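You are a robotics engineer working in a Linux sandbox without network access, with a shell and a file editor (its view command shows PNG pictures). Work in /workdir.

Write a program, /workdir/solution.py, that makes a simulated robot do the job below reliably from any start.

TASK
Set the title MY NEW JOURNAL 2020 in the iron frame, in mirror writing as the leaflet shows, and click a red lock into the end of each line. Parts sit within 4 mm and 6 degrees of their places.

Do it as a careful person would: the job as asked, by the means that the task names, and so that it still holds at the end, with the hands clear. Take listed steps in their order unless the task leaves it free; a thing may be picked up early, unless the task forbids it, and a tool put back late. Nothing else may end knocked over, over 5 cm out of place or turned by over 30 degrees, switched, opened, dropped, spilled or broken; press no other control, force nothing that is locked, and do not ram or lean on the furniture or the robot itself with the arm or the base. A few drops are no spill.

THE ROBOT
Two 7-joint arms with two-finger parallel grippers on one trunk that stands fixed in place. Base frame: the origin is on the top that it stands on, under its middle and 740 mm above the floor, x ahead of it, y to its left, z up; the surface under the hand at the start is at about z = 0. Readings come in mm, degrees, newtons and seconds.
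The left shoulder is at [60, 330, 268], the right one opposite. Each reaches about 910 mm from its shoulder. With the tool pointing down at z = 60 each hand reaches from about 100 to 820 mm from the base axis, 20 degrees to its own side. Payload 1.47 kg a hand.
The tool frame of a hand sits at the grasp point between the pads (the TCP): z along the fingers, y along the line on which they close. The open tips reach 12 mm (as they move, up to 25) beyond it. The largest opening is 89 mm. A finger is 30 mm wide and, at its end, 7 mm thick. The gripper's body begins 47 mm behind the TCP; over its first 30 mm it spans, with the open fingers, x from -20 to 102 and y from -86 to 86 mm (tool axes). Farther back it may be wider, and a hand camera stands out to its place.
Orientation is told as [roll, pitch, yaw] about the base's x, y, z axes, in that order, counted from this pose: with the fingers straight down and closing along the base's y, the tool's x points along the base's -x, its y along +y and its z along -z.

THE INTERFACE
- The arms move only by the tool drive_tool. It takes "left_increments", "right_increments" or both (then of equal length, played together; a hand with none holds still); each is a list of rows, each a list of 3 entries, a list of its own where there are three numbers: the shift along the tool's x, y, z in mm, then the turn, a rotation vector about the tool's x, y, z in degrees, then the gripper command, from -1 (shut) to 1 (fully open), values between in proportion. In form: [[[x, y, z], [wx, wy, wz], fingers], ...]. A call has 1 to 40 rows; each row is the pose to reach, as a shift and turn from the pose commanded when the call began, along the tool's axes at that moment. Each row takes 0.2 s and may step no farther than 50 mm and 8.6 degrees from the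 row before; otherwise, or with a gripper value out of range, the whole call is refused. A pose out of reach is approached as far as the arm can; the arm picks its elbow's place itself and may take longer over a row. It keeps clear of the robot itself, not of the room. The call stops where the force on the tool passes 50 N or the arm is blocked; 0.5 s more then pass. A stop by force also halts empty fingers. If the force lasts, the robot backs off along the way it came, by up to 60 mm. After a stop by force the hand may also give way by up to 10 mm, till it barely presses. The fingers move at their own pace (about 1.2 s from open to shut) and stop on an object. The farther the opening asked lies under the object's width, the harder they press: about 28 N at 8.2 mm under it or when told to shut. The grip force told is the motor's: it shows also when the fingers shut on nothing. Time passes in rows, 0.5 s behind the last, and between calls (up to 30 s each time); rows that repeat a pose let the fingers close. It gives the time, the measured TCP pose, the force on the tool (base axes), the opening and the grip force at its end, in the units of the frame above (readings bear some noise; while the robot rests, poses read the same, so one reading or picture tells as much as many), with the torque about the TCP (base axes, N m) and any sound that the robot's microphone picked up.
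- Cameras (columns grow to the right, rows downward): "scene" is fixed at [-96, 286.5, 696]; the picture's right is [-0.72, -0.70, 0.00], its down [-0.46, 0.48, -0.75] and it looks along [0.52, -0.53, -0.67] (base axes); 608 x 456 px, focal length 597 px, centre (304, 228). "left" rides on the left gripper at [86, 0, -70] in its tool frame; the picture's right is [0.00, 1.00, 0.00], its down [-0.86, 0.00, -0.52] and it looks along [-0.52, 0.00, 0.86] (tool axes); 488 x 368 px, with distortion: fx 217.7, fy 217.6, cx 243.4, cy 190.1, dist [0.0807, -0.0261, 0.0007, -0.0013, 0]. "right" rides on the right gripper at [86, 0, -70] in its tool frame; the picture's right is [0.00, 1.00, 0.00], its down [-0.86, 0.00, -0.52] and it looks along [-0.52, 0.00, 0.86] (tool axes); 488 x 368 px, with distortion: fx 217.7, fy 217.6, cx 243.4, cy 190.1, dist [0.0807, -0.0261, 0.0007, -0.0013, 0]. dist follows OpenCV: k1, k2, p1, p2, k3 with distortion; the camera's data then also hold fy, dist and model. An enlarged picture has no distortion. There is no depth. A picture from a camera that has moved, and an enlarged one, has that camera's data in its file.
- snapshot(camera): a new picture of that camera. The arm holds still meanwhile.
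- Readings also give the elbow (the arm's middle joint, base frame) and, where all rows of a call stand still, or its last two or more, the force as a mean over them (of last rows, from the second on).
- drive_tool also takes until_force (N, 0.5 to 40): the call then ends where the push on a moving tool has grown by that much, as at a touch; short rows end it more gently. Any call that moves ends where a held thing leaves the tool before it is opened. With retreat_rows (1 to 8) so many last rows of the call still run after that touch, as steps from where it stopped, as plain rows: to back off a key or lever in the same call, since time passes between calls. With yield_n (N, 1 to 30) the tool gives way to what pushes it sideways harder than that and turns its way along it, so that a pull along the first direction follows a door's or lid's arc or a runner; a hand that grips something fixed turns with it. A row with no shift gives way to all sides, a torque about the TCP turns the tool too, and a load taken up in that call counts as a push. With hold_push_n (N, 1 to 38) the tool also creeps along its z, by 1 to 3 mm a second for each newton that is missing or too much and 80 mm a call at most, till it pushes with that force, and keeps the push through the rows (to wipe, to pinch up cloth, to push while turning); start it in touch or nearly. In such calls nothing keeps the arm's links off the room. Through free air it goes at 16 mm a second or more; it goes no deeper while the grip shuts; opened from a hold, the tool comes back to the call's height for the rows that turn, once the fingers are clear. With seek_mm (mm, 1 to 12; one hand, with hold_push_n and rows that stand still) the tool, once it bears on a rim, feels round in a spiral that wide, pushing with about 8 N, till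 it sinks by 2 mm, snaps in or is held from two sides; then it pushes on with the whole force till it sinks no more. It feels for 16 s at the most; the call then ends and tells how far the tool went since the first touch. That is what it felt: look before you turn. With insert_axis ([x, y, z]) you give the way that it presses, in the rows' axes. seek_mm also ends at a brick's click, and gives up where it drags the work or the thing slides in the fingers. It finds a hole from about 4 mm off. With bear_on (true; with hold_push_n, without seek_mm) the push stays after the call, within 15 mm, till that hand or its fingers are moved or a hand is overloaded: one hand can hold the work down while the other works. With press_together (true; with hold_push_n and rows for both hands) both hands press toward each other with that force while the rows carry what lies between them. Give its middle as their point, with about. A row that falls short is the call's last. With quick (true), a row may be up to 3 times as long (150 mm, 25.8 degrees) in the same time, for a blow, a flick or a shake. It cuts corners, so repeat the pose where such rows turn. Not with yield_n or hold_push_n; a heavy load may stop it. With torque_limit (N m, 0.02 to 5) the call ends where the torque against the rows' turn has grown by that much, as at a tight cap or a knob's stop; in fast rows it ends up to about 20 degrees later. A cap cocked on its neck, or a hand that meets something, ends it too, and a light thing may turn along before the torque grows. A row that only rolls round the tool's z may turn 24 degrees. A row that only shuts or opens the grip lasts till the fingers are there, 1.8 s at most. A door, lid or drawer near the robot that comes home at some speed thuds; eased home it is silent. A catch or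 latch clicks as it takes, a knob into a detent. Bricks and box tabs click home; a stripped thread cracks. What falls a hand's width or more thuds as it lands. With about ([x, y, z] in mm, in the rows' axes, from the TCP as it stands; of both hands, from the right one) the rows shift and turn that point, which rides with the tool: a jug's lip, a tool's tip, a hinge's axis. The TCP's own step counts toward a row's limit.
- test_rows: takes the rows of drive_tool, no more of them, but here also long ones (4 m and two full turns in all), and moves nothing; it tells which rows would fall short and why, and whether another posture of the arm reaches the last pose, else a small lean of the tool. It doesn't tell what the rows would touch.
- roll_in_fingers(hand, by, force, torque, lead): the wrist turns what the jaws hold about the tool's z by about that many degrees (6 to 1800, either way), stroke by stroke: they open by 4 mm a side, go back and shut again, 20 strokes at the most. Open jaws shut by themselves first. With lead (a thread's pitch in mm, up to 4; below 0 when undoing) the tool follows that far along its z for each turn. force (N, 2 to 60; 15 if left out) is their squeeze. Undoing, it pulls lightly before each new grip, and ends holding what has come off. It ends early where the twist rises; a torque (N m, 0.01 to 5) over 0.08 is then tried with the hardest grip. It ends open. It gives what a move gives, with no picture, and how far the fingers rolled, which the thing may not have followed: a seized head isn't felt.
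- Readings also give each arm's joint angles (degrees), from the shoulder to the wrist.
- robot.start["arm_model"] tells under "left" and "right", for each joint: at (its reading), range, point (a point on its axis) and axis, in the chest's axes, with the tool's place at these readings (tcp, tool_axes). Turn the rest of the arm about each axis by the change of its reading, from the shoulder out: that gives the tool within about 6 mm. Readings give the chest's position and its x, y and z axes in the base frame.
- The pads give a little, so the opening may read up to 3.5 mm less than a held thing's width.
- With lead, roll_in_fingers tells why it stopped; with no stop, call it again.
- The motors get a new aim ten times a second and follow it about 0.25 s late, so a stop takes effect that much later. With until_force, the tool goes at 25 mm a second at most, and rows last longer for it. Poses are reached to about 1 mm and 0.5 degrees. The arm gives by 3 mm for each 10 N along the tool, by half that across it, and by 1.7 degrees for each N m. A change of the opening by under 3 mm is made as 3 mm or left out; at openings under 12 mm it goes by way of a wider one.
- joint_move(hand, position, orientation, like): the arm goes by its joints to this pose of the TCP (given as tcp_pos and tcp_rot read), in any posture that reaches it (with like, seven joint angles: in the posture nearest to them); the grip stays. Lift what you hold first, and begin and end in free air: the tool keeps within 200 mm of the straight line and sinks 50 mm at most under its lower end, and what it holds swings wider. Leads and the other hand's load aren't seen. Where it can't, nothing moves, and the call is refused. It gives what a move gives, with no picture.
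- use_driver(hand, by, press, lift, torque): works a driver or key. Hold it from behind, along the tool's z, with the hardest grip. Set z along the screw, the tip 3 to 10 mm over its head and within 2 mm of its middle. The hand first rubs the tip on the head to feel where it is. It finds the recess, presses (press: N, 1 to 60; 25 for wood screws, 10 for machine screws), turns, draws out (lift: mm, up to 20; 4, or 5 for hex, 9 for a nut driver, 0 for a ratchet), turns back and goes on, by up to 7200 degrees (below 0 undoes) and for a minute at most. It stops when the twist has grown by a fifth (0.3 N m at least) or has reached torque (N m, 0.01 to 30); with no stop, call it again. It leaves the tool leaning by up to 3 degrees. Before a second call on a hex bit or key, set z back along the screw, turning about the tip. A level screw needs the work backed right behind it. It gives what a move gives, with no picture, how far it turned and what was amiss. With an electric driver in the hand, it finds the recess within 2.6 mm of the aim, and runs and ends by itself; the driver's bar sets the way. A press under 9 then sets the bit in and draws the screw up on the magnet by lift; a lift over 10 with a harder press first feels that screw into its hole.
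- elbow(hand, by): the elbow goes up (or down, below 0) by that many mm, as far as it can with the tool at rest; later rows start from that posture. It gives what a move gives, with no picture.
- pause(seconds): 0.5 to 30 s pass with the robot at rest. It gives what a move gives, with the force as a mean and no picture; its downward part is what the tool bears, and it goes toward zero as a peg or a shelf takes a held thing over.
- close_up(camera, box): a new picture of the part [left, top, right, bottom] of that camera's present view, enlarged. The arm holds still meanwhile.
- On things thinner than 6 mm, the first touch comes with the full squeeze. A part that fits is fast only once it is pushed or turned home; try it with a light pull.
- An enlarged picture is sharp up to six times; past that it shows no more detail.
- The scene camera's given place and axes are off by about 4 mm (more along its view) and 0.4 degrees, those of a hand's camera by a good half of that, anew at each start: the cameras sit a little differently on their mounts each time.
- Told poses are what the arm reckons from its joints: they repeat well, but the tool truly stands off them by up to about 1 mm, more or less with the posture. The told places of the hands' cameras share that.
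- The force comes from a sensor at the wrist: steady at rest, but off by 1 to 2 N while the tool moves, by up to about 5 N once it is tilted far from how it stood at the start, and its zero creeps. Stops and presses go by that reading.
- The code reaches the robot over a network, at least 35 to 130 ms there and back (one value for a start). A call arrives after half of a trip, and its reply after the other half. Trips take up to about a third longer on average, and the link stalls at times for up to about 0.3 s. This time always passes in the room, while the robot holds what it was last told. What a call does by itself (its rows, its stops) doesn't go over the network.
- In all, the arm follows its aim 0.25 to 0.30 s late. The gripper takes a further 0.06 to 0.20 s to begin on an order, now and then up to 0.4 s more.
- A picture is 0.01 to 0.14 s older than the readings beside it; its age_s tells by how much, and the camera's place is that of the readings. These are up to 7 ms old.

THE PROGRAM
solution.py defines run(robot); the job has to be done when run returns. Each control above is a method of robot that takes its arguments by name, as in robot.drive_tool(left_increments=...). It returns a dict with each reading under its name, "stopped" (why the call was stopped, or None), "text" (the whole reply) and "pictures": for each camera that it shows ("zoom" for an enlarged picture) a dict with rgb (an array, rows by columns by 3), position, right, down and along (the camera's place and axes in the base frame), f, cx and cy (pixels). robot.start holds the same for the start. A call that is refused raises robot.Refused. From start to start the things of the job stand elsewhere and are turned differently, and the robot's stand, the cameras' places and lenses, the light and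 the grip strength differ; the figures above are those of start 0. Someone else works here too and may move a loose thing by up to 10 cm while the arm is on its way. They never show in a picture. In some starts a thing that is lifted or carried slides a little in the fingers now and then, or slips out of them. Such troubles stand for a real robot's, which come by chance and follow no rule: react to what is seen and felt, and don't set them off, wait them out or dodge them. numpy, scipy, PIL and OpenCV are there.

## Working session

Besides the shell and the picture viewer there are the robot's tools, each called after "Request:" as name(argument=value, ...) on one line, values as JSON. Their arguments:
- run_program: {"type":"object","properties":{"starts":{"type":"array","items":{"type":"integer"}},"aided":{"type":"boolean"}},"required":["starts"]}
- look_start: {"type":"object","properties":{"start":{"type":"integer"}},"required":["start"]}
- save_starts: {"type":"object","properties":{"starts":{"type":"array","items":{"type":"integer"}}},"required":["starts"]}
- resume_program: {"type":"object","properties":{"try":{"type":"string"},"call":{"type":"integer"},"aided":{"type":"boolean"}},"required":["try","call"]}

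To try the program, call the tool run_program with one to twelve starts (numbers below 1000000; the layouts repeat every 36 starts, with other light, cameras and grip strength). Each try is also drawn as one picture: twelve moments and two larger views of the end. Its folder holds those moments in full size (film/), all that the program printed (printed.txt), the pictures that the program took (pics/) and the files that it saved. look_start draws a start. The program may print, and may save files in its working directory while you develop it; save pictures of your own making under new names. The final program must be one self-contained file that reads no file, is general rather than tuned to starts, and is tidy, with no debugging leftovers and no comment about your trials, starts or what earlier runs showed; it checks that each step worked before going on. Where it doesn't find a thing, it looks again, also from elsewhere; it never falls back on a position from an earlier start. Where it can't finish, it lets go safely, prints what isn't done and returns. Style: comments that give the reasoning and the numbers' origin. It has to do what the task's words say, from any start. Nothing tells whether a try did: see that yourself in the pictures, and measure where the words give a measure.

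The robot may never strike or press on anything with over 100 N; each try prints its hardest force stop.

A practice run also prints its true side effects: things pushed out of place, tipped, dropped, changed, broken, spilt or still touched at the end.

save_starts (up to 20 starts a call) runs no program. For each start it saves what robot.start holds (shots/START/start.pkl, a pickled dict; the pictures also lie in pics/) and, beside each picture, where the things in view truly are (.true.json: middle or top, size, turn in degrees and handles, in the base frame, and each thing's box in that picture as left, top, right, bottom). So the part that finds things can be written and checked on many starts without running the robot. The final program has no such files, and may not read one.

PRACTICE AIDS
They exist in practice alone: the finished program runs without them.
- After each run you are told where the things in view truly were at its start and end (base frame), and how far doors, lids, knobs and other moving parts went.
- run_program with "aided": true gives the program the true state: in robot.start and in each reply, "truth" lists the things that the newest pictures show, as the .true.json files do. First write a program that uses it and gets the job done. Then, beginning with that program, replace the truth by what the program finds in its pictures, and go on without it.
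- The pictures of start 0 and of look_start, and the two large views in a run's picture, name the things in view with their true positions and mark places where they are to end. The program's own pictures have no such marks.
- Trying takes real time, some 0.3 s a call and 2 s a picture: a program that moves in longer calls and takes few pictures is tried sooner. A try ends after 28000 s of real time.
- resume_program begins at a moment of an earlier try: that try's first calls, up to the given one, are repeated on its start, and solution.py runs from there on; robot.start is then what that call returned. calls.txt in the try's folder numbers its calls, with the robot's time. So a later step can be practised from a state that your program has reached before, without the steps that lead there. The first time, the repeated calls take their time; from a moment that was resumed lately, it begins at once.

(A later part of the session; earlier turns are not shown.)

```bash
cd /workdir; cat src/60_survey* src/30_room*; cat dev/t_grips.py dev/t_fallen.py
```

```text
# ---------------------------------------------------------------- finding things

ALL_PARTS = "".join(letters + LOCK for letters, _, _ in LINES) + "19"      # with the two spare figures
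SEARCH_GRID = MAP[::6, ::6].reshape(-1, 3)


class Part:
    """A loose thing on the table: the likeliest kind, its pose, and how sure that reading is."""

    def __init__(self, certainty, kind, T):
        self.certainty, self.kind, self.T = certainty, kind, T
        self.seen_from = []

    place = property(lambda self: (self.T @ self.kind.middle)[:2, 3])
    sure = property(lambda self: self.certainty > SURE)
    standing = property(lambda self: np.allclose(self.T[2], [0, 0, 1, 0]))      # upright on the table

    def box(self):
        return self.T @ self.kind.middle, self.kind.size / 2 if self.sure else (16, 16, 16)


def lumps(view, table_colour, known):
    """Middles of the lumps of a block's size that are much warmer in colour than the table, apart
    from what the known solids cover."""
    offset, uv = tints(view) - table_colour, view.pixels(MAP + [0, 0, 12])
    warm = lookup(np.float32((offset[..., 1] - offset[..., 0] > 0.4) & (view.cover(known) == 0)), uv) * view.inside(uv)
    warm = cv2.morphologyEx(np.float32(warm), cv2.MORPH_CLOSE, np.ones((5, 5)))       # over a black letter
    score = cv2.GaussianBlur(warm, (0, 0), 3) - cv2.GaussianBlur(warm, (0, 0), 9)
    return MAP[(score == maximum_filter(score, 13)) & (score > 0.2)][:, :2]


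def stray_middle(views, table_colour, known, kind, place, reach):
    """The point within `reach` of the place, at any height, that shows the most of this kind's
    colour in all the views, apart from the known solids; None if there is no such lump."""
    grid = np.stack(np.meshgrid(*(np.arange(c - reach, c + reach, 2.0) for c in place), np.arange(1, 60, 2.0)), -1)
    votes, shown = np.zeros(grid.shape[:3]), np.zeros(grid.shape[:3])
    for view in views:
        # Against the table's tint, blocks have (-0.28, 0.21), the frame's wood (-0.38, 0.1) and
        # locks (-1, 0). Orange (-0.8, 0.4) counts for less, since other things have it too.
        red, yellow = cv2.split(tints(view) - table_colour)
        coloured = ((red < -0.65) & (yellow < 0.15) if kind.name == LOCK else
                    (red < -0.15) * (yellow > 0.16) * np.where(red < -0.55, 0.5, 1))
        width = int(5 * view.scale([*place, 12])) | 1
        coloured = cv2.morphologyEx(np.float32(coloured), cv2.MORPH_CLOSE, np.ones((width, width)))
        uv = view.pixels(grid.reshape(-1, *grid.shape[2:]))
        free = (view.inside(uv) & (lookup(view.cover(known, width // 3), uv) == 0)).reshape(shown.shape)
        votes += free * lookup(coloured, uv).reshape(shown.shape)
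        shown += free
    score = gaussian_filter((votes / (shown + 0.7)) ** 3, 3, mode="constant")
    LOG.note("stray", round(score.max(), 2), grid.reshape(-1, 3)[score.argmax()].round())
    return grid.reshape(-1, 3)[score.argmax()] if score.max() > 0.1 else None


def plain_sight(view, points):
    """Whether a hand camera shows these points steeply enough to read a face, above its fingers
    (which begin at row 225) and far enough in for an enlarged picture."""
    uv, ray = view.from_hand(view.hand).pixels(points), view.eye - points
    return view.inside(uv, 22) & (uv[..., 1] < 215) & (np.hypot(ray[..., 0], ray[..., 1]) < 1.25 * ray[..., 2])


class Survey:
    """What the right hand's camera has found: the frame and the loose parts."""

    def __init__(self, arm, room):
        self.arm, self.room = arm, room
        self.frame, self.parts, self.placed = None, [], []      # placed: (kind, pose in the frame)
        self.table_colour = table_tint(arm.lens)

    # -- the frame

    def solids(self, frame):
        """Corners of all the known parts, with the frame standing there."""
        return ([moved(part.T, part.kind.corners) for part in self.parts if part.sure]
                + [moved(frame @ T, kind.corners) for kind, T in self.placed])

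    def fit_frame_near(self, view, guesses, solids):
        """The best fit from these guesses: (pose, support). Each is also tried nearer and farther,
        since edges 4 mm apart would otherwise be taken for one another."""
        fits = []
        for share, T in itertools.product((0, 0.025, -0.025), guesses):
            T = pose(*share * (view.eye - T[:3, 3])) @ T
            hidden = solids + self.solids(T) + gripper_solids(view.hand, self.arm.width)
            fits.append(fit_frame(view, fit_frame(view, T, hidden, (5, 4, 3))[0], hidden, (3, 2, 1.4, 1, 0.7)))
        return max(fits, key=lambda fit: fit[1])

    def frame_in(self, view):
        """The frame's pose as a whole picture from above has it, or None."""
        self.table_colour = table_tint(view)
        self.room.add(view, 2, self.table_colour)
        score, T = search_frame(view, self.table_colour)
        if score < 0.3:
            return None
        if self.placed and abs(wrap(yaw_of(T) - yaw_of(self.frame))) > 90:     # type hides the short channel
            T = T @ pose(yaw=180)
        T, support = self.fit_frame_near(view, [T], [])
        LOG.note("frame_in", round(score, 2), round(support, 2), T[:3, 3].round(1), round(yaw_of(T), 1))
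        return T if support > 0.7 else None

    def locate_frame(self):
        """Look for the frame from high up: where it was last seen, and then along the table."""
        places = [self.frame[:2, 3]] + [(350, y) for y in (-300, -100, -500, 100)]
        for yaws, place in itertools.product(((180, 225, 135), (90, 270, 0)), places):
            if any(self.arm.go_to_see(pose(*place, 0, yaw), 250) for yaw in yaws):
                T = self.frame_in(self.arm.look())
                if T is not None:
                    self.frame = level(T)
                    return
        raise Lost("the frame is nowhere to be seen")

    def calibrate(self):
        """Look at the frame from all sides, near and far; that shows how the camera is mounted."""
        views, frames = [], []
        for turn, aside, height in ((0, 120, 230), (90, 0, 110), (180, 120, 230), (-90, 0, 110), (0, 0, 120),
                                    (180, 0, 120), (45, 0, 180), (-135, 0, 180), (135, 0, 130), (-45, 0, 130)):
            if len(views) < 4 and self.arm.go_to_see(self.frame @ pose(yaw=turn) @ pose(y=aside), height):
                view = self.arm.look()
                T = self.frame_in(view)
                if T is None:
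                    self.locate_frame()
                    continue
                if frames and np.abs(moved(np.linalg.inv(level(frames[-1])) @ level(T), rectangle(90, 70))
                                     - rectangle(90, 70)).max() > 12:
                    views, frames = [], []      # it has been moved meanwhile
                views.append(view)
                frames.append(T)
                self.frame = level(T)
        if len(views) < 2:
            raise Trouble("the frame shows from too few sides")
        self.arm.mount, self.frame = fit_mount(views, frames)

    def frame_below(self, held):
        """The frame's pose as seen from right above it, past the corners of the held part."""
        view = self.arm.look()
        T, support = self.fit_frame_near(view, [self.frame], [held])
        LOG.note("frame", round(support, 2), (np.linalg.inv(self.frame) @ T)[:3, 3].round(1))
        if support < 0.7:
            self.locate_frame()
            raise Trouble("the frame was not where it had been")
        if np.linalg.norm(T[:2, 3] - self.frame[:2, 3]) > 3 or abs(wrap(yaw_of(T) - yaw_of(self.frame))) > 1.5:
            self.frame = level(T)
        return T

    def seated(self, view, kind, slot):
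        """The pose of such a part in that slot, or None unless the view plainly shows it there."""
        fits = [fit_part([view], kind, self.frame @ slot @ pose(x), (2, 1.5, 0.5, 2, 1, 1)) for x in (-1, -3, 1)]
        certainty, T = max(((support * kind.likeness(view, T), T) for T, support in fits), key=lambda fit: fit[0])
        off = np.linalg.inv(self.frame @ slot) @ T
        LOG.note("seated", kind.name, round(certainty, 2), off[:3, 3].round(1))
        return T if certainty > 0.3 and np.abs(off[:3, 3]).max() < 4 else None

    def audit(self):
        """The set parts that do not show in their places, from whichever side they are looked at."""
        doubtful = self.placed
        for yaw in (0, 180, 90, 270):
            if doubtful and self.arm.go_to_see(self.frame @ pose(yaw=yaw), 170, 12):
                view = self.arm.look(self.frame[:3, 3], 100)
                doubtful = [(kind, slot) for kind, slot in doubtful if self.seated(view, kind, slot) is None]
        return doubtful

    # -- the parts

    def bare(self, view, place):
        """Whether the view shows bare table where a part at this place would be."""
        uv = view.pixels(corners((*(place - 3), 8), (*(place + 3), 14)))
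        off = np.linalg.norm(lookup(tints(view), uv[None]) - self.table_colour, axis=2)
        return view.inside(uv).all() and np.mean(off < TABLE_TOLERANCE) > 0.7

    def forget_missing(self, view):
        self.parts = [part for part in self.parts if not self.bare(view, part.place)]

    def doubt(self, place):
        """A falling part may have pushed those about this place, so they have to be read anew."""
        for part in self.parts:
            if np.linalg.norm(part.place - place) < 130:
                part.certainty, part.seen_from = 0.0, []

    def near(self, place, within=17):
        return next((part for part in self.parts if np.linalg.norm(part.place - place) < within), None)

    def on_table(self, place):
        """Whether this place is on the open table within the right arm's side and reach: not in the
        frame, on a leaflet or on a wall."""
        inside = np.abs(moved(np.linalg.inv(self.frame), [*place, 0])[:2]) < np.add(FRAME_OUTER, 4)
        return (place[0] > 10 and place[1] < 300 and not inside.all()
                and self.room.gap(np.array([*(place - [12, -12]), 0])) > 0)

    def read(self, view, place):
        """Read the part at this place in a close view; keep the surer of the old and new readings."""
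        new = Part(*recognise(view, pose(*place)))
        if not new.sure:
            new.T = pose(*place, 0, yaw_of(new.T))
        part = self.near(new.place)
        if part is None:
            self.parts.append(part := new)
        elif new.certainty > part.certainty:
            part.certainty, part.kind, part.T = new.certainty, new.kind, new.T
        part.seen_from.append(view.eye)
        if part.sure:       # an unread lump this near was the part itself, seen aslant
            self.parts = [other for other in self.parts if other.sure or np.linalg.norm(other.place - part.place) > 30]
        return part

    def look_again(self, part):
        """The part and its neighbours as a close picture from here shows them now."""
        view = self.arm.look([*part.place, 12], 50)
        self.room.add(view, 3, self.table_colour)
        self.parts.remove(part)
        again = self.read(view, part.place) if part.standing and not self.bare(view, part.place) else None
        if not (again and again.sure):
            # Glare may hide the face, or it lies aside. Most of its edges in place say that it is the same.
            T, support = refit_part(view, part.kind, part.T)
            LOG.note("refit", round(support, 2))
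            if support > (0.68 if part.standing else 0.5):
                self.parts = [other for other in self.parts if other is not again]
                self.parts.append(again := Part(part.certainty, part.kind, T))
        self.read_all(view)
        if not (again and again.sure and again.kind is part.kind):
            raise Trouble("it is no longer where it was seen")
        return again

    def read_all(self, close):
        """Read the lumps in a close view that are new or unread; gives the places of all it shows."""
        self.forget_missing(close)
        shown = [place for place in lumps(close, self.table_colour, self.solids(self.frame))
                 if close.inside(close.pixels(corners((*(place - 20), 0), (*(place + 20), 23)))).mean() > 0.7]
        for place in shown:
            if self.unread(place, close.eye):
                self.read(close, place)
        return shown

    def unread(self, place, eye):
        """Whether a look from this eye may tell more about the place."""
        part = self.near(place)
        return self.on_table(place) and (part is None or not part.sure and all(
            np.linalg.norm(eye - other) > 60 for other in part.seen_from))

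    def circle(self, place, height, radius):
        """Up to six close pictures of the place from all round, slanted so that sides show as well
        as tops. They are taken between the open fingers."""
        self.arm.fingers(FULL_OPENING if radius > 60 else 60)
        count = 0
        for yaw in (180, 90, 0, 270, 225, 135, 45, 315):
            if count < 6 and any(self.arm.go_to_see(pose(*place, 0, yaw), height, slant) for slant in (42, 25)):
                view = self.arm.look([*place, 12], radius)
                self.room.add(view, 3, self.table_colour)
                count += 1
                yield view

    def inspect(self, place, kind):
        """Make out the unread thing at this place: any part that stands upright on the table, or one
        of this kind however it lies."""
        views, middle = [], None
        for view in self.circle(place, 100, 50):
            views.append(view)
            if len(views) > 1:
                middle = stray_middle(views, self.table_colour, self.solids(self.frame), kind, place, 30)
            spot = place if middle is None else middle[:2]
            if self.on_table(spot) and not self.bare(view, spot):
                part = self.read(view, spot)
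                if part.sure and np.linalg.norm(part.place - spot) < 9:
                    return
            if len(views) > 1 and middle is None:
                return
        T = None if middle is None else fit_fallen(views, kind, middle)
        if T is not None:
            self.parts = [part for part in self.parts if part.sure or np.linalg.norm(part.place - middle[:2]) > 30]
            self.parts.append(Part(1.0, kind, T))

    def inspect_frame(self, kind):
        """Look for a part of this kind that has fallen on the frame, or close by it."""
        place = self.frame[:2, 3]
        views = list(itertools.islice(self.circle(place, 190, 135), 4))
        middle = stray_middle(views, self.table_colour, self.solids(self.frame), kind, place, 126)
        if middle is not None:
            self.inspect(middle[:2], kind)

    def take_stock(self):
        """Take a whole picture from here and a close one of each lump in it that is not yet read."""
        view = self.arm.look()
        self.table_colour = table_tint(view)
        self.room.add(view, 1, self.table_colour)
        self.forget_missing(view)
        todo = sorted((place for place in lumps(view, self.table_colour, self.solids(self.frame))
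                       if self.unread(place, view.eye) and plain_sight(view, np.array([*place, 12]))),
                      key=lambda place: np.linalg.norm(place - self.frame[:2, 3]))
        while todo and self.lacking(ALL_PARTS):
            group = [place for place in todo if np.linalg.norm(place - todo[0]) < 75]
            middle = (np.min(group, axis=0) + np.max(group, axis=0)) / 2
            shown = self.read_all(self.arm.look([*middle, 12], 62))
            rest = [place for place in todo if not any(np.linalg.norm(place - other) < 15 for other in shown)]
            todo = rest if len(rest) < len(todo) else rest[1:]
        return view

    def lacking(self, names):
        """Those of the names that no part found or set accounts for."""
        known = [part.kind.name for part in self.parts if part.sure] + [kind.name for kind, _ in self.placed]
        return list((collections.Counter(names) - collections.Counter(known)).elements())

    def search(self, middle, spread, found, tries):
        """Look from one place after another, each showing the most of what is still unseen within
        about `spread` mm of `middle`, until found() holds."""
        if found():
            return
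        x, y, _ = SEARCH_GRID.T
        worth = 1 / (1 + (np.hypot(x - middle[0], y - middle[1]) / spread) ** 6) * (x > 40)
        stations = [pose(*SHOULDER[:2], 0, bearing) @ pose(reach, 0, height, yaw)
                    for bearing in range(-60, 61, 20) for reach in (240, 340, 440, 540)
                    for height in (200, 310) for yaw in (45, 90, 135, 180, 225, 270, 315)]
        sights = np.array([plain_sight(self.arm.lens.from_hand(T), SEARCH_GRID) for T in stations])
        while tries and sights.any() and not found():
            # The table may reach a little farther than it has been seen to.
            worth *= ((y > self.room.wall - 40) & (x < self.room.back + 40)
                      & (x < self.room.foot[cell_of(x, y)[1]] + 60)) * 0.9 + 0.1
            best = np.argmax(sights @ worth)
            sight, sights[best] = sights[best].copy(), False
            with contextlib.suppress(NoWay):
                self.arm.go(stations[best], PLAIN)
                view = self.take_stock()
                bare = np.linalg.norm(tints(view) - self.table_colour, axis=2) < TABLE_TOLERANCE
                worth[sight] *= np.where(lookup(np.uint8(bare), view.pixels(SEARCH_GRID[sight])[None])[0], 0.02, 0.4)
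                tries -= 1
# ---------------------------------------------------------------- the room

TABLE_TOLERANCE = 0.075     # half the way from the table's tint to that of white or grey things
CELL = 2.5
MAP = np.dstack(np.meshgrid(np.arange(-100, 850, CELL), np.arange(-1000, 600, CELL), [0.0],
                            indexing="ij")).reshape(380, 640, 3)
WALL_SLOT = 10.0            # the walls stand 14 mm off the table's edges, by touch
LEAFLET_SLOPE, LEAFLET_TOP = np.radians(60), 275.0      # the leaflets lean back; measured in pictures


def tints(view):
    """Log ratios green to red and green to blue, which light and shade leave alone."""
    if "tints" not in view.blurred:
        r, g, b = cv2.split(np.log(cv2.GaussianBlur(view.rgb.astype(np.float32), (0, 0), 0.8) + 8))
        view.blurred["tints"] = np.dstack([g - r, g - b])
    return view.blurred["tints"]


def table_tint(view):
    """The table's tint in this picture: the greenest of its common tints."""
    tint = tints(view)[view.rgb[..., 1] > 35]
    counts, first, second = np.histogram2d(*tint.T, bins=100, range=[[-0.5, 0.5]] * 2)
    counts = cv2.GaussianBlur(counts, (0, 0), 1.5)
    peaks = np.argwhere((counts == maximum_filter(counts, 7)) & (counts > 0.04 * counts.max()))
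    i, j = peaks[np.argmax(peaks @ [2, 1])]
    return np.float32([first[i], second[j]]) + 0.005


def cell_of(x, y):
    return (np.clip(np.round((x - MAP[0, 0, 0]) / CELL), 0, MAP.shape[0] - 1).astype(int),
            np.clip(np.round((y - MAP[0, 0, 1]) / CELL), 0, MAP.shape[1] - 1).astype(int))


class Room:
    """Where bare table has been seen, and from that the tall things which the arm must keep off:
    the walls at the table's right and far edges and the leaflets along its back. What has not
    been seen counts as one of them."""

    def __init__(self):
        self.table = np.zeros(MAP.shape[:2], bool)
        self.wall = self.back = self.foot = self.leaflet_gap = None

    def add(self, view, doubt, table_colour):
        """Enter what this view shows; `doubt` is how many pixels its camera's told place may be off."""
        uv = view.pixels(MAP)
        green = np.linalg.norm(tints(view) - table_colour, axis=2) < TABLE_TOLERANCE
        green = cv2.morphologyEx(np.uint8(green & (view.rgb[..., 1] > 25)), cv2.MORPH_OPEN, np.ones((3, 3)))
        _, labels, stats, _ = cv2.connectedComponentsWithStats(green)
        green &= stats[labels, cv2.CC_STAT_AREA] > 400       # specks may be anything
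        green = cv2.erode(green, np.ones((2 * doubt + 1,) * 2))
        self.table |= (lookup(green, uv) > 0) & view.inside(uv)
        rows, columns = (np.flatnonzero(self.table.sum(axis=k) * CELL >= 40) for k in (0, 1))
        if not len(rows) or not len(columns):
            return
        # A leaflet's foot is where, past the middle of the work, the table stays hidden for 120 mm.
        hidden = minimum_filter1d(np.uint8(~self.table), 48, axis=0, origin=-24, mode="constant", cval=1)
        hidden[MAP[:, 0, 0] < 400] = 0
        hidden[-1] = 1
        self.foot = grey_closing(MAP[hidden.argmax(axis=0), 0, 0], 33)    # parts notch it by up to 80 mm
        self.wall = MAP[0, rows[0], 1]
        # Where only leaflets show along the back, the wall is at least their own depth behind them.
        self.back = max(MAP[columns[-1], 0, 0], np.median(self.foot[rows]) + 140)
        self.foot[MAP[0, :, 1] < self.wall + 10] = np.inf
        self.leaflet_gap = distance_transform_edt(MAP[..., 0] < self.foot,
                                                  sampling=(CELL * np.sin(LEAFLET_SLOPE), CELL))

    def gap(self, points):
        """Distance of these points from the walls and the leaflets."""
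        x, y, z = np.moveaxis(points, -1, 0)
        slope = self.leaflet_gap[cell_of(x - np.minimum(z, LEAFLET_TOP) / np.tan(LEAFLET_SLOPE), y)]
        return np.min([y - self.wall + WALL_SLOT, self.back - x + WALL_SLOT,
                       np.hypot(slope, np.maximum(z - LEAFLET_TOP, 0))], axis=0)
import sys; sys.path.insert(0,'/workdir/dev')
from common import *
exec(source('80'))
np.set_printoptions(suppress=True,precision=0,linewidth=170)
class R: pass
def load(run,f='state.pkl'):
    s=int(run.split('start')[1].strip('/')); st=pickle.load(open(run+'/'+f,'rb')); r=R(); r.start=pickle.load(open(f'/workdir/shots/{s%18}/start.pkl','rb'))
    J=Job(r); J.room.__dict__.update(st['room']); J.survey.frame=st['frame']; J.survey.parts=[Part(c,KINDS[n],T) for c,n,T in st['parts']]
    J.arm.planner.note_other_arm(np.array([0,-36,0,120,0,96,0.])); return J
if __name__=='__main__':
  for run in sys.argv[1:]:
    J=load(run); H=J.handler; S=J.survey; out=[]; t0=time.time()
    for kind,slot in slots():
        def usable(grip): return H.way_down(S.frame@slot@grip.hand,DEPTH+6,5) is not None
        home=H.way_down(S.frame@slot@direct_grips(kind)[0].hand,32,5) or H.way_down(S.frame@slot@direct_grips(kind)[1].hand,32,5); J.arm.reading['right_joint angles']=home[1]
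        c=[p for p in S.parts if p.sure and p.kind is kind]
        if not c: out.append(kind.name+':missing'); continue
        p=min(c,key=lambda p:np.linalg.norm(p.place-S.frame[:2,3])); t=time.time()
        w=next(iter(H.approaches(p,usable)),None)
        if w is None: out.append(kind.name+':NONE%s'%p.place)
        else:
            T,g,op,q=w; r=J.arm.planner.route(home[1],q,gripper_spheres(round(op))); lean=np.degrees(np.arccos(g.hand[2,2]))
            out.append('%s:%s%s s%.0f g%.0f f%.0f r%s'%(kind.name,'D' if g.direct else 'F%.0f'%lean,'' if op-g.size>10 else 'n',strain(q),J.arm.planner.gap(q,gripper_spheres(round(op)),0)[0],H.finger_room(T@g.hand,op,p),r and len(r))+(' %.0fs'%(time.time()-t) if time.time()-t>2 else ''))
        S.parts.remove(p); S.placed.append((kind,slot))
    print(run,'%.0fs'%(time.time()-t0),' | '.join(out))
import sys; sys.path.insert(0,'/workdir/dev')
from common import *
exec(source('80'))
np.set_printoptions(suppress=True,precision=2,linewidth=200)
class LOG:
    note=staticmethod(print)
run,name,first,last=sys.argv[1:5]; st=pickle.load(open(f'runs/{run}/state.pkl','rb')); P=picfiles('runs/'+run)
views=[View(loadpic(P[n]),st['mount']) for n in P if int(first)<=n<=int(last)]; kind=KINDS[name]
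place=np.array(sys.argv[5:7],float); t=time.time()
m=stray_middle(views,st['tint'],[],kind,place,30); T=fit_fallen(views,kind,m); print(time.time()-t)
mont([draw(v,moved(T,kind.edges(moved(np.linalg.inv(T),v.eye),True)[0]),k=1) for v in views],'v/a.png',3,1)
```

```bash
cd /workdir; cat src/10_* src/25_*; 
```

```text
# ---------------------------------------------------------------- geometry

def pose(x=0.0, y=0.0, z=0.0, yaw=0.0, pitch=0.0, roll=0.0):
    """4x4 matrix of a place (mm) and a turn (degrees)."""
    (cy, cp, cr), (sy, sp, sr) = (f(np.radians([yaw, pitch, roll])) for f in (np.cos, np.sin))
    return np.array([[cy * cp, cy * sp * sr - sy * cr, cy * sp * cr + sy * sr, x],
                     [sy * cp, sy * sp * sr + cy * cr, sy * sp * cr - cy * sr, y],
                     [-sp, cp * sr, cp * cr, z],
                     [0.0, 0.0, 0.0, 1.0]])


def moved(T, points):
    return np.asarray(points, float) @ T[:3, :3].T + T[:3, 3]


def yaw_of(T):
    return float(np.degrees(np.arctan2(T[1, 0], T[0, 0])))


def level(T):
    return pose(*T[:2, 3], 0, yaw_of(T))


def wrap(angle, period=360.0):
    return (angle + period / 2) % period - period / 2


def turn_between(a, b):
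    """Rotation vector (degrees, in a's axes) from pose a to pose b."""
    return Rotation.from_matrix(a[:3, :3].T @ b[:3, :3]).as_rotvec(degrees=True)


def angle_between(a, b):
    return np.linalg.norm(turn_between(a, b))


def corners(low, high):
    return np.array(list(itertools.product(*zip(low, high))), float)


# "Hand" poses have z up along the wrist and x away from the camera, so that their roll, pitch
# and yaw are the numbers the robot tells. FLIP takes them to the tool's own axes and back.
FLIP = np.diag([-1.0, 1.0, -1.0, 1.0])


def hand_pose(reading, side="right"):
    return pose(*reading[side + "_tcp_pos"], *reading[side + "_tcp_rot"][::-1])


# ---------------------------------------------------------------- pictures

# The hand camera as the robot's description gives it: 86 mm out, 70 mm back, leaning in by 31 deg.
CAMERA_ON_HAND = FLIP @ np.array([[0, -0.8552, -0.5182, 86], [1, 0, 0, 0],
                                  [0, -0.5182, 0.8552, -70], [0, 0, 0, 1]])


class View:
    """A picture with its camera. For a hand camera, `hand` is where the hand was and `mount`
    (shift and turn in the camera's axes) is how far the camera sits off its told place."""

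    def __init__(self, picture, mount=None):
        self.rgb = picture["rgb"]
        self.size = np.array(self.rgb.shape[1::-1])
        self.focal = np.array([picture["f"], picture.get("fy", picture["f"])], float)
        self.centre = np.array([picture["cx"], picture["cy"]], float) - 0.5   # pixel middles
        self.dist = picture.get("dist")
        self.told = np.eye(4)
        self.told[:3] = np.array([picture[k] for k in ("right", "down", "along", "position")]).T
        self.hand = self.told @ np.linalg.inv(CAMERA_ON_HAND)
        self.remount(mount)
        self.blurred = {}

    def remount(self, mount):
        self.camera = self.told if mount is None else self.told @ pose(*mount)
        self.eye = self.camera[:3, 3]
        return self

    def from_hand(self, hand):
        """The same camera as an enlarged picture has it, without distortion, for a hand there."""
        view = copy.copy(self)
        view.hand, view.told, view.dist = hand, hand @ CAMERA_ON_HAND, None
        return view.remount(None)

    def pixels(self, points):
        v = (np.asarray(points, float) - self.eye) @ self.camera[:3, :3]
        xy = v[..., :2] / np.maximum(v[..., 2:], 1e-3)
        if self.dist is not None:
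            k1, k2, p1, p2 = self.dist[:4]
            x, y = xy[..., 0], xy[..., 1]
            r = np.minimum(x * x + y * y, 2.5)       # the polynomial folds back farther out
            s = 1 + k1 * r + k2 * r * r
            xy = np.stack([x * s + 2 * p1 * x * y + p2 * (r + 2 * x * x),
                           y * s + 2 * p2 * x * y + p1 * (r + 2 * y * y)], -1)
        return xy * self.focal + self.centre

    def inside(self, uv, border=3):
        return np.all((uv >= border) & (uv <= self.size - 1 - border), axis=-1)

    def scale(self, point):
        """Pixels a millimetre at that point."""
        return self.focal[0] / max((np.asarray(point) - self.eye) @ self.camera[:3, 2], 1.0)

    def tones(self, blur):
        """The smoothed picture as brightness and two colour differences."""
        blur = round(max(blur, 0.5), 1)
        if blur not in self.blurred:
            r, g, b = cv2.split(cv2.GaussianBlur(self.rgb.astype(np.float32), (0, 0), blur))
            self.blurred[blur] = cv2.merge([(r + g + b) / 3, 1.5 * (r - g), g - b])
        return self.blurred[blur]

    def cover(self, solids, grow=2):
        """Mask of the pixels that these convex solids (arrays of corners) hide."""
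        mask = np.zeros(self.rgb.shape[:2], np.uint8)
        for solid in solids:
            if np.min((solid - self.eye) @ self.camera[:3, 2]) > 20:    # else beside or behind the camera
                cv2.fillConvexPoly(mask, cv2.convexHull(self.pixels(solid).round().astype(np.int32)), 1)
        return cv2.dilate(mask, np.ones((2 * grow + 1,) * 2, np.uint8))


def lookup(image, uv):
    """Bilinear values of the image at an array (rows x columns x 2) of pixel places."""
    uv = np.clip(uv, -1e4, 1e4).astype(np.float32)
    return cv2.remap(image, uv[..., 0], uv[..., 1], cv2.INTER_LINEAR, borderMode=cv2.BORDER_REPLICATE)


def along(segments, spacing):
    """Points spread over segments (n x 2 x 3) and the direction of the segment at each."""
    points, tangents = [], []
    for a, b in np.asarray(segments, float):
        length = np.linalg.norm(b - a)
        n = max(1, round(length / spacing))
        points.append(a + np.outer((np.arange(n) + 0.5) / n, b - a))
        tangents.append(np.tile((b - a) / length, (n, 1)))
    return np.concatenate(points), np.concatenate(tangents)


def fit_edges(shots, to_pixels, guess, spread, reaches):
    """Pull a wire model onto the edges in some pictures (Gauss-Newton with Cauchy weights).

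    shots: (view, model points, their tangents, pixels a mm); to_pixels(params, view, points)
    projects the model; spread: how far each parameter is expected to be off the guess; reaches:
    how far (mm) to search for an edge in each round. Gives the parameters and the share of
    model points that end on an edge."""
    guess, spread = np.array(guess, float), np.array(spread, float)
    params, support = guess.copy(), 0.0
    for reach in reaches:
        slopes, gaps, weights, widths = [], [], [], []
        for view, points, tangents, scale in shots:
            if not len(points):
                continue
            uv = to_pixels(params, view, points)
            t = to_pixels(params, view, points + 0.1 * tangents) - uv
            normal = t[:, ::-1] * [1, -1] / (np.linalg.norm(t, axis=1, keepdims=True) + 1e-9)
            half = max(reach * scale, 2.0)
            steps = np.linspace(-half, half, 25)
            image = view.tones(min(half / 6, 2.5))
            line = uv[:, None] + steps[:, None] * normal[:, None]
            across = max(1.0, half / 12) * normal[:, None]
            ahead, behind = lookup(image, line + across), lookup(image, line - across)
            strength = np.linalg.norm(ahead - behind, axis=2) / (ahead[..., :1].mean(axis=1) + 12)
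            # The nearer of two like edges wins; a parabola gives its place between the steps.
            best = np.clip(np.argmax(np.sqrt(strength) * np.exp(-0.5 * (steps / half) ** 2)
                                     * (strength >= maximum_filter1d(strength, 3, axis=1)), axis=1), 1, 23)
            a, b, c = (strength[np.arange(len(uv)), best + k] for k in (-1, 0, 1))
            offset = np.clip(0.5 * (a - c) / np.minimum(a - 2 * b + c, -1e-6), -1, 1)
            found = (b >= a) & (b >= c) & view.inside(uv)
            nudged = [to_pixels(params + d, view, points) - uv for d in 0.02 * np.eye(len(params))]
            slopes.append(np.einsum("knd,nd->nk", nudged, normal) / 0.02 / scale)
            gaps.append((steps[best] + offset * half / 12) / scale)
            weights.append(found * np.clip((b - 0.02) / 0.12, 0, 1))    # 0.02: grain; 0.14: clear
            widths.append(np.full(len(uv), half / scale / 3))
        if not slopes:
            break
        slope, gap, weight, width = (np.concatenate(v) for v in (slopes, gaps, weights, widths))
        step = np.zeros(len(params))
        for _ in range(4):
            miss = (gap - slope @ step) / width
            w = weight / (1 + miss ** 2) / (2 * width) ** 2
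            step = np.linalg.solve(slope.T @ (slope * w[:, None]) + np.diag(spread ** -2.0),
                                   slope.T @ (w * gap) + (guess - params) / spread ** 2)
        params += step
        support = float(np.mean(np.sqrt(weight) * (np.abs(miss) < 1.5)))
    return params, support
# ---------------------------------------------------------------- the iron frame

# The frame's axes: x along the lines to the right, y away from the robot. Sizes in mm, measured
# in pictures; the two heights by touch.
FRAME_OUTER, FRAME_INNER = (95.6, 76.1), (83.7, 64.1)       # half sizes of the iron rim
WOOD_TOP, FLOOR = 17.0, 8.0
CHANNEL_HALF = 13.5
# The leaflet's lines in its order: type from the right end on, y of the channel, half its length.
LINES = (("MY*NEW", 47.0, 76.0), ("JOURNAL", 0.0, 78.3), ("2020", -47.0, 57.9))


def rectangle(half_x, half_y, y=0.0, z=WOOD_TOP):
    return np.array([(-half_x, y - half_y, z), (half_x, y - half_y, z),
                     (half_x, y + half_y, z), (-half_x, y + half_y, z)])


def frame_shot(view, T, solids=()):
    """The frame's edges that show in this view, clear of these solids, ready for fit_edges."""
    loops = [rectangle(*FRAME_OUTER), rectangle(*FRAME_INNER)]
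    loops += [rectangle(half, CHANNEL_HALF, y, z) for _, y, half in LINES for z in (WOOD_TOP, FLOOR)]
    points, tangents = along([ends for loop in loops for ends in zip(loop, np.roll(loop, -1, 0))], 2.5)
    # A floor edge counts where its wall shows over 1.5 mm wide and it can be seen out of the channel.
    ray = moved(np.linalg.inv(T), view.eye) - points
    ray *= (WOOD_TOP - FLOOR) / ray[:, 2:]
    exit_x, exit_y = np.abs((points + ray)[:, 0]), (points + ray)[:, 1]
    clear = np.any([(exit_x < half) & (np.abs(exit_y - y) < CHANNEL_HALF) for _, y, half in LINES], axis=0)
    keep = (points[:, 2] > FLOOR) | (clear & (np.cross(tangents, ray)[:, 2] > 1.5))
    uv = view.pixels(moved(T, points))
    keep &= view.inside(uv, 8) & (lookup(view.cover(solids, 4), uv[None])[0] == 0)
    scale = view.scale(moved(T, points[keep].mean(axis=0) if keep.any() else np.zeros(3)))
    return view, points[keep], tangents[keep], scale


def fit_frame(view, T, solids, reaches):
    """Refine the frame's pose; also gives the share of its edges that were found. It may leave
    the table's plane a little, which takes up the camera's own errors."""
    params, support = fit_edges([frame_shot(view, T, solids)], lambda p, v, q: v.pixels(moved(T @ pose(*p), q)),
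                                np.zeros(6), (3, 3, 1.5, 2, 0.4, 0.4), reaches)
    return T @ pose(*params), support


def fit_mount(views, frames):
    """How the camera sits on the hand, and where the frame is, such that the poses that the frame
    had in these views agree. The mount is expected within 2.5 mm and 0.25 degrees, as described."""
    points = np.vstack([rectangle(*FRAME_OUTER), rectangle(40, 40)])
    seen = [view.pixels(moved(T, points)) for view, T in zip(views, frames)]

    def misses(p):
        world = moved(pose(p[0], p[1], 0, p[2]), points)
        return np.concatenate([p[3:] / [2.5, 2.5, 3.5, 0.25, 0.25, 0.25]]
                              + [(view.remount(p[3:]).pixels(world) - uv).ravel() / view.scale(world.mean(axis=0))
                                 for view, uv in zip(views, seen)])

    p = least_squares(misses, [*frames[0][:2, 3], yaw_of(frames[0]), *np.zeros(6)], loss="soft_l1").x
    return p[3:], pose(p[0], p[1], 0, p[2])


def search_frame(view, table_colour):
    """The best guess at the frame in a wide view: brown bars and bare channels inside a grey rim,
    on green. Gives (correlation, pose)."""
    cell, half = 3.0, 45
    points = np.dstack([*np.meshgrid(np.arange(0, 750, cell), np.arange(-900, 400, cell))])
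    uv = view.pixels(np.dstack([points, np.full(points.shape[:2], WOOD_TOP)]))
    tint = lookup(tints(view) - table_colour, uv)
    # Warmth over the table's: about 0.05 for iron and bright metal, 0.5 for the wood.
    image = np.dstack([np.clip((tint[..., 1] - tint[..., 0]) / 0.4, 0, 1),
                       np.linalg.norm(tint, axis=2) < TABLE_TOLERANCE]).astype(np.float32)
    image[~view.inside(uv)] = 0.3
    best = (0.0, None)
    for yaw in range(-180, 180, 3):
        def filled(*loops):
            canvas = np.zeros((2 * half + 1,) * 2, np.float32)
            return cv2.fillPoly(canvas, [np.int32((moved(pose(yaw=yaw), loop)[:, :2] / cell + half) * 16)
                                         for loop in loops], 1, shift=4)

        wood = filled(rectangle(*FRAME_INNER), *(rectangle(h, CHANNEL_HALF, y) for _, y, h in LINES))
        around = filled(rectangle(*np.add(FRAME_OUTER, 9)))
        green = around - filled(rectangle(*FRAME_OUTER))
        model = np.dstack([(layer - layer.sum() / around.sum()) * around for layer in (wood, green)])
        _, score, _, (column, row) = cv2.minMaxLoc(cv2.matchTemplate(image, model, cv2.TM_CCORR))
        if score / (model ** 2).sum() > best[0]:
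            best = (score / (model ** 2).sum(), pose(*points[row + half, column + half], 0, yaw))
    return best
```

```bash
cd /workdir; cat src/20_*; time python3 dev/t_tight.py
```

```text
# ---------------------------------------------------------------- the parts

# Width of each block (mm) and the outline of its raised face as seen from above, that is in
# mirror writing, in tenths of a mm about the block's middle; "/" begins another loop. Measured
# in enlarged pictures. "#" is the red lock with its three ribs; 1 and 9 are spare type.
FACES = {
    "M": (22.6, "-102,102 -45,102 0,-43 45,102 102,102 102,-102 64,-102 64,57 15,-102 -15,-102 "
                "-64,57 -64,-102 -102,-102"),
    "Y": (20.8, "-92,102 -47,102 0,17 47,102 92,102 21,-18 21,-102 -21,-102 -21,-18"),
    "*": (21.2, "0,95 15,36 67,67 36,15 95,0 36,-15 67,-67 15,-36 0,-95 -15,-36 -67,-67 -36,-15 "
                "-95,0 -36,15 -67,67 -15,36"),
    "N": (19.6, "-86,102 -47,102 -47,-44 35,102 86,102 86,-102 47,-102 47,44 -35,-102 -86,-102"),
    "E": (18.8, "-76,102 82,102 82,-102 -82,-102 -82,-68 39,-68 39,-18 -67,-18 -67,18 39,18 39,68 "
                "-76,68"),
    "W": (29.7, "-137,102 -93,102 -59,-50 -22,102 22,102 59,-50 93,102 137,102 86,-102 35,-102 0,45 "
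                "-35,-102 -86,-102"),
    "J": (15.8, "-67,102 15,102 15,68 -24,68 -24,-42 -16,-63 2,-69 19,-61 26,-38 67,-44 57,-76 "
                "35,-96 0,-102 -36,-95 -59,-74 -67,-40"),
    "O": (22.0, "0,103 45,95 77,71 95,35 99,0 95,-35 77,-71 45,-95 0,-103 -45,-95 -77,-71 -95,-35 "
                "-99,0 -95,35 -77,71 -45,95 / 0,70 34,59 52,32 56,0 52,-32 34,-59 0,-70 -34,-59 "
                "-52,-32 -56,0 -52,32 -34,59"),
    "U": (19.6, "-87,102 -44,102 -44,-28 -32,-59 0,-68 32,-59 44,-28 44,102 87,102 87,-28 75,-69 "
                "46,-94 0,-102 -46,-94 -75,-69 -87,-28"),
    "R": (20.9, "93,102 -15,102 -57,94 -80,71 -86,40 -74,6 -43,-17 -93,-102 -45,-102 -3,-25 50,-25 "
                "50,-102 93,-102 / 50,68 -14,68 -35,60 -42,40 -35,18 -14,9 50,9"),
    "A": (21.8, "-25,102 25,102 97,-102 54,-102 36,-50 -36,-50 -54,-102 -97,-102 / 0,66 26,-17 -26,-17"),
    "L": (17.5, "76,102 33,102 33,-68 -76,-68 -76,-102 76,-102"),
    "2": (22.1, "-72,99 -94,62 -86,30 -52,0 50,-61 -59,-61 -77,-51 -90,-23 -99,-23 -94,-115 95,-115 "
                "95,-74 31,-27 -1,5 -17,35 -20,77 -10,97 5,107 32,104 42,86 27,76 28,50 49,36 77,36 "
                "98,55 97,82 64,108 25,116 -36,113"),
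    "0": (26.6, "0,116 45,112 85,92 113,54 122,0 113,-54 85,-92 45,-112 0,-116 -45,-112 -85,-92 "
                "-113,-54 -122,0 -113,54 -85,92 -45,112 / 0,108 26,98 35,70 35,-70 26,-98 0,-108 "
                "-26,-98 -35,-70 -35,70 -26,98"),
    "1": (17.8, "-47,116 -11,116 77,104 77,96 35,96 35,-101 77,-105 77,-116 -77,-116 -77,-105 -47,-101"),
    "9": (25.0, "-86,92 -109,55 -114,3 -102,-51 -78,-84 -50,-103 0,-116 64,-110 100,-90 108,-65 "
                "87,-37 52,-36 33,-53 33,-72 48,-85 32,-106 5,-105 -15,-86 -26,-37 -24,-16 15,-30 "
                "54,-30 90,-17 113,14 112,60 96,88 67,107 32,116 -32,116 -57,109 / 3,105 25,98 32,80 "
                "31,1 12,-16 -15,-7 -25,15 -25,84 -16,97"),
    "#": (16.0, "-60,68 60,68 60,52 -60,52 / -60,8 60,8 60,-8 -60,-8 / -60,-52 60,-52 60,-68 -60,-68"),
}
LOCK = "#"
SURE = 0.45             # wrong readings of a face stay under 0.4
DEPTH = 26.0            # of every part, across the line


class Kind:
    """One sort of part. Its axes: x along the line, y to the letter's head, z up from its foot."""

    def __init__(self, name):
        self.name = name
        self.width, outline = FACES[name]
        self.body, self.height = (18.2, 19.0) if name == LOCK else (20.0, 23.2)
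        self.period = 180 if name in "*NO0#" else 360      # these look the same upside down
        self.loops = [np.array([p.split(",") for p in loop.split()], float) / 10
                      for loop in outline.split("/")]
        half = np.array([self.width, DEPTH]) / 2
        self.rim = half * [[-1, -1], [1, -1], [1, 1], [-1, 1]]
        self.corners = corners([*-half, 0], [*half, self.height])
        self.size, self.middle = np.array([self.width, DEPTH, self.height]), pose(z=self.height / 2)
        self.raster = self.drawn(self.loops, 0, 4)
        # The six ways in which it can lie, with its middle over the origin: upright first, face down last.
        self.rests = [pose(z=np.abs(turn[2, :3]) @ self.size / 2) @ turn @ np.linalg.inv(self.middle)
                      for turn in (pose(), pose(pitch=90), pose(roll=90), pose(pitch=-90), pose(roll=-90),
                                   pose(roll=180))]

    @staticmethod
    def drawn(loops, yaw, per_mm):
        """The loops, turned and filled, on a square 42 mm wide (rows along y)."""
        turn, n = pose(yaw=yaw)[:2, :2], 42 * per_mm
        image = np.zeros((n, n), np.uint8)
        cv2.fillPoly(image, [np.int32((loop @ turn.T * per_mm + n / 2 - 0.5) * 16) for loop in loops],
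                     1, shift=4)
        return image

    def raised(self, points):
        """Whether the face stands up at these places."""
        cell = np.clip(points[..., :2] * 4 + 84, 0, 167).astype(int)
        return self.raster[cell[..., 1], cell[..., 0]] > 0

    def shaded(self, points, eye):
        """Whether the raised face hides these points of the body's top from the eye."""
        ray = (eye - points) / max(eye[2] - self.body, 1.0) * (self.height - self.body)
        return np.any([self.raised(points + k * ray) for k in (0.25, 0.5, 0.75, 1.0)], axis=0)

    def faces(self, eye):
        """Whether the eye stands 20 degrees or more above the plane of the face."""
        return eye[2] - self.body > 0.34 * np.linalg.norm(eye)

    def edges(self, eye, with_face):
        """Points and tangents of the edges that show from the eye (given in the part's axes)."""
        bounds, box = np.array([[*self.rim[0], 0], [*self.rim[2], self.body]]), []
        shown = (eye - bounds) * [[-1], [1]] > 0.05 * np.linalg.norm(eye)       # each of the six sides
        for (u, v), i, j in itertools.product(((0, 1), (1, 2), (2, 0)), (0, 1), (0, 1)):
            if shown[i, u] or shown[j, v]:
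                box.append(bounds.copy())
                box[-1][:, [u, v]] = bounds[i, u], bounds[j, v]
        if not (with_face and self.faces(eye)):
            return along(box, 1.0)
        face = [[(*a, self.height), (*b, self.height)]
                for loop in self.loops for a, b in zip(loop, np.roll(loop, -1, axis=0))]
        (p_box, t_box), (p_face, t_face) = along(box, 1.0), along(face, 1.3)
        seen = (p_box[:, 2] < self.body) | ~self.shaded(p_box, eye)
        # The foot of the relief is an edge of its own where its wall shows 0.7 mm wide or more.
        foot = p_face - [0, 0, self.height - self.body]
        ray = (eye - foot) / max(eye[2] - self.body, 1.0) * (self.height - self.body)
        wall = (np.abs(np.cross(ray, t_face)[:, 2]) > 0.7) & ~self.shaded(foot, eye)
        return (np.concatenate([p_box[seen], p_face, foot[wall]]),
                np.concatenate([t_box[seen], t_face, t_face[wall]]))

    def likeness(self, view, T):
        """How well the face's shape parts the colours on top into two (0 to 1). It holds for
        black, orange or glaring faces alike."""
        x, y = np.meshgrid(np.arange(0.7 - self.width / 2, self.width / 2 - 0.6, 0.5),
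                           np.arange(0.7 - DEPTH / 2, DEPTH / 2 - 0.6, 0.5))
        points, eye = np.dstack([x, y, np.full_like(x, self.body)]), moved(np.linalg.inv(T), view.eye)
        face = self.raised(points)
        bare = ~face & ~self.shaded(points, eye)
        points[face, 2] = self.height
        uv = view.pixels(moved(T, points))
        if not self.faces(eye) or view.inside(uv).mean() < 0.9 or bare.sum() < 30:
            return 0.0
        colours = lookup(view.tones(0.3 * view.scale(T[:3, 3])), uv) * TONE_WEIGHTS
        a, b = colours[face], colours[bare]
        between = np.sum((a.mean(axis=0) - b.mean(axis=0)) ** 2) / 4
        return float(between / (between + (a.var(axis=0).sum() + b.var(axis=0).sum()) / 2 + 4))


KINDS = {name: Kind(name) for name in FACES}
WIDE_REACHES = (3, 2.2, 1.6, 1.1, 0.7, 0.5)
TONE_WEIGHTS = np.float32([0.6, 1, 1])     # shadows change the brightness more than the hue


@functools.cache
def templates():
    """Every kind at every 6 degrees on a 1 mm grid: pictures of its top and of its face."""
    keys = [(kind, yaw) for kind in KINDS.values() for yaw in range(0, kind.period, 6)]

    def coarse(loops, yaw):
        return Kind.drawn(loops, yaw, 4).reshape(42, 4, 42, 4).mean(axis=(1, 3), dtype=np.float32)

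    return (keys, np.array([coarse([kind.rim * 0.96], yaw) for kind, yaw in keys]),
            np.array([coarse(kind.loops, yaw) for kind, yaw in keys]))


def fit_part(views, kind, T, spread, reaches=WIDE_REACHES[2:], axes=None, with_face=True):
    """Refine a part's pose on its edges; spread says how free x, y, z, yaw, pitch and roll are, in
    the given axes or else its own. Also gives the share of the edges that were found."""
    axes = T if axes is None else axes
    within = np.linalg.inv(axes) @ T
    shots = [(view, *kind.edges(moved(np.linalg.inv(T), view.eye), with_face), view.scale(T[:3, 3]))
             for view in views]
    params, support = fit_edges(shots, lambda p, v, q: v.pixels(moved(axes @ pose(*p) @ within, q)),
                                np.zeros(6), np.maximum(spread, 1e-3), reaches)
    return axes @ pose(*params) @ within, support


def refit_part(view, kind, T):
    """The same for a part that may have shifted on its support by up to 5 mm."""
    return max((fit_part([view], kind, pose(x, y) @ T, (3, 3, 0, 4, 0, 0), WIDE_REACHES, pose(*T[:3, 3]))
                for x, y in ((0, 0), (3, 0), (-3, 0), (0, 3), (0, -3))), key=lambda fit: fit[1])


def fit_fallen(views, kind, middle):
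    """The pose of a part that lies any way up about this point, or None. Its plain box is fitted
    first, level and then aslant; then the face is tried on every side of that."""
    body, boxes = pose(z=kind.body / 2), []
    # A black face draws the lump's middle aside by up to 8 mm, so places round it are tried too.
    rounds = [[pose()], [pose(7 * x, 7 * y, 2) for x, y in ((1, 0), (0, 1), (-1, 0), (0, -1))],
              [pose(pitch=28 * x, roll=28 * y) for x, y in ((1, 0), (0, 1), (-1, 0), (0, -1))]]
    for nudges in rounds:
        for rest, yaw, nudge in itertools.product(kind.rests[:3], range(0, 180, 18), nudges):
            T = pose(*middle, yaw) @ nudge @ pose(*-moved(rest, body[:3, 3])) @ rest
            boxes.append(fit_part(views[:4], kind, T, (4, 4, 4, 10, 8, 8), (4.5, 3, 2, 1.2, 0.8), T @ body, False))
        boxes.sort(key=lambda fit: -fit[1])
        if boxes[0][1] > 0.68:
            break
    LOG.note("box", round(boxes[0][1], 2), len(boxes))
    if boxes[0][1] < 0.45:      # things that are no such block stay under 0.4
        return None
    fits = []
    for (box, _), turn in itertools.product(boxes[:2], Rotation.create_group("O").as_matrix()):
        axes = box @ body
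        axes[:3, :3] = axes[:3, :3] @ turn
        T, support = fit_part(views, kind, axes @ np.linalg.inv(body), (2, 2, 2, 3, 3, 3), WIDE_REACHES[1:], axes)
        # Light and shade on a plain side give a likeness of up to 0.2.
        fits.append((support * (1 + 2 * max(0, *(kind.likeness(view, T) - 0.2 for view in views))), T, support))
    _, T, support = max(fits, key=lambda fit: fit[0])
    LOG.note("fallen", [(round(f[0], 2), round(f[2], 2)) for f in sorted(fits, key=lambda f: -f[0])[:5]], np.round(middle), (T @ kind.middle)[:3, 3].round(1), T[2, :3].round(2))
    # Within the fit's own error of lying flat on the table, it does.
    rest = kind.rests[way_up_of(kind, T)]
    lying = T @ np.linalg.inv(rest)
    flat = abs(lying[2, 3]) < 2.5 and lying[2, 2] > np.cos(np.radians(6))
    return level(lying) @ rest if flat else T


def way_up_of(kind, T):
    """Which of the six ways to lie is nearest to the pose T."""
    return int(np.argmax([rest[2, :3] @ T[2, :3] for rest in kind.rests]))


def read_face(view, plane, search):
    """Rank the kinds that may stand near the origin of `plane` (a pose, z up from the part's foot)
    by how much of the colour spread on their top their face explains: (score, kind, pose)."""
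    keys, tops, faces = templates()
    top, relief = KINDS["M"].body, KINDS["M"].height - KINDS["M"].body
    eye = moved(np.linalg.inv(plane), view.eye)
    # Seen aslant, the relief and its walls cover the top farther on, away from the eye.
    lettered = np.array([kind.name != LOCK for kind, _ in keys])
    faces, stack = faces.copy(), faces[lettered].reshape(-1, 42)
    smears = [cv2.warpAffine(part, np.array([[1, 0, dx], [0, 1, dy]]), part.shape[::-1])
              for dx, dy in np.outer((0, 0.33, 0.67, 1), -eye[:2] * relief / (eye[2] - top))
              for part in np.array_split(stack, 2)]                 # OpenCV takes 32767 rows at most
    faces[lettered] = np.concatenate(smears).reshape(4, -1, 42, 42).max(axis=0)
    tops, faces = tops.reshape(len(keys), -1), faces.reshape(len(keys), -1)
    area = tops.sum(axis=1)
    faces -= ((faces * tops).sum(axis=1) / area)[:, None]
    faces *= tops / np.sqrt((faces ** 2 * tops).sum(axis=1, keepdims=True))

    grid = np.arange(-21 - search, 21 + search) + 0.5
    points = np.dstack([*np.meshgrid(grid, grid), np.full((len(grid),) * 2, top)])
    image = lookup(view.tones(0.45 * view.scale(plane[:3, 3])), view.pixels(moved(plane, points)))
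    image = (image - image.mean(axis=(0, 1))) * TONE_WEIGHTS
    image = np.dstack([image, (image ** 2).sum(axis=2)])
    patches = np.lib.stride_tricks.sliding_window_view(image, (42, 42), axis=(0, 1))
    patches = patches.transpose(2, 0, 1, 3, 4).reshape(4, -1, 42 * 42)
    sums = patches @ tops.T
    spread = sums[3] - (sums[:3] ** 2).sum(axis=0) / area
    score = ((patches[:3] @ faces.T) ** 2).sum(axis=0) / (spread + 10 * area)
    best = {}
    for k in np.argsort(-score.max(axis=0)):
        kind, yaw = keys[k]
        if kind not in best:
            row, column = divmod(score[:, k].argmax(), 2 * search + 1)
            shown = kind.height if kind.name == LOCK else top
            seen = np.array([column - search, row - search, top])
            x, y, _ = eye + (seen - eye) * (eye[2] - shown) / (eye[2] - top)
            best[kind] = (score[:, k].max(), kind, plane @ pose(x, y, 0, yaw))
    return list(best.values())


def recognise(view, plane):
    """The part that stands near the origin of `plane`: (certainty from 0 to 1, kind, pose)."""
    results = []
    for search in (7, 15):      # under glare only a side of the block shows its colour
        for _, kind, T in read_face(view, plane, search)[:5]:
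            T, support = fit_part([view], kind, T, (2, 2, 0, 4, 0, 0))
            results.append((kind.likeness(view, T) * support, kind, T))
        best = max(results, key=lambda result: result[0])
        if best[0] > SURE:
            break
    return best
019_start14 U [ 504. -350.] 18 3.8s
    F12 op+13 [  22.   13.  -30.  130.   26.   45. -122.] s28 g4 4 f108 rNone
    F12 op+7 [  22.   13.  -30.  130.   26.   45. -122.] s28 g4 4 f111 rNone
    F12 op+13 [ 22.  13. -30. 130.  26.  45.  58.] s28 g1 1 f108 rNone
    F0 op+13 [  27.   10.  -30.  133.    8.   39. -104.] s19 g4 -2 f108 rNone
    F12 op+7 [  22.   13.  -30.  130.   26.   45. -122.] s28 g1 1 f110 rNone
019_start16 0 [ 605. -537.] 21 3.0s
    F45 op+7 [ -23.   21.   -1.  124.  105.   22. -128.] s53 g20 7 f150 r2
    F24 op+7 [-25.  23.   1. 118.  39.  27. -78.] s20 g16 8 f165 r2
    F45 op+13 [ -23.   21.   -1.  124.  105.   22. -128.] s53 g18 3 f147 r2
    F24 op+7 [-25.  23.   1. 118.  39.  27. 102.] s20 g16 8 f165 r2
    F35 op+7 [-27.  21.   6. 123.  74.  14. -98.] s40 g17 2 f157 r2
019_start15 L [  90. -440.] 50 1.4s
    F35 op+13 [-60. -20.  -2. 165.  -7.  70.  -5.] s5 g36 21 f5 r1
    F35 op+13 [-62. -21.   0. 166.  -6.  70.  -6.] s3 g30 15 f5 r1
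    F24 op+13 [-66. -37.   2. 174.  -4.  66. -10.] s45 g34 18 f28 r1
    F24 op+13 [-64. -38.  -0. 175.  -6.  67.  -9.] s51 g29 12 f28 r1
    F35 op+13 [-98. -27.  40. 166.   9.  70. 160.] s24 g14 13 f39 r1
real	0m20.583s
user	0m19.618s
sys	0m0.538s
```

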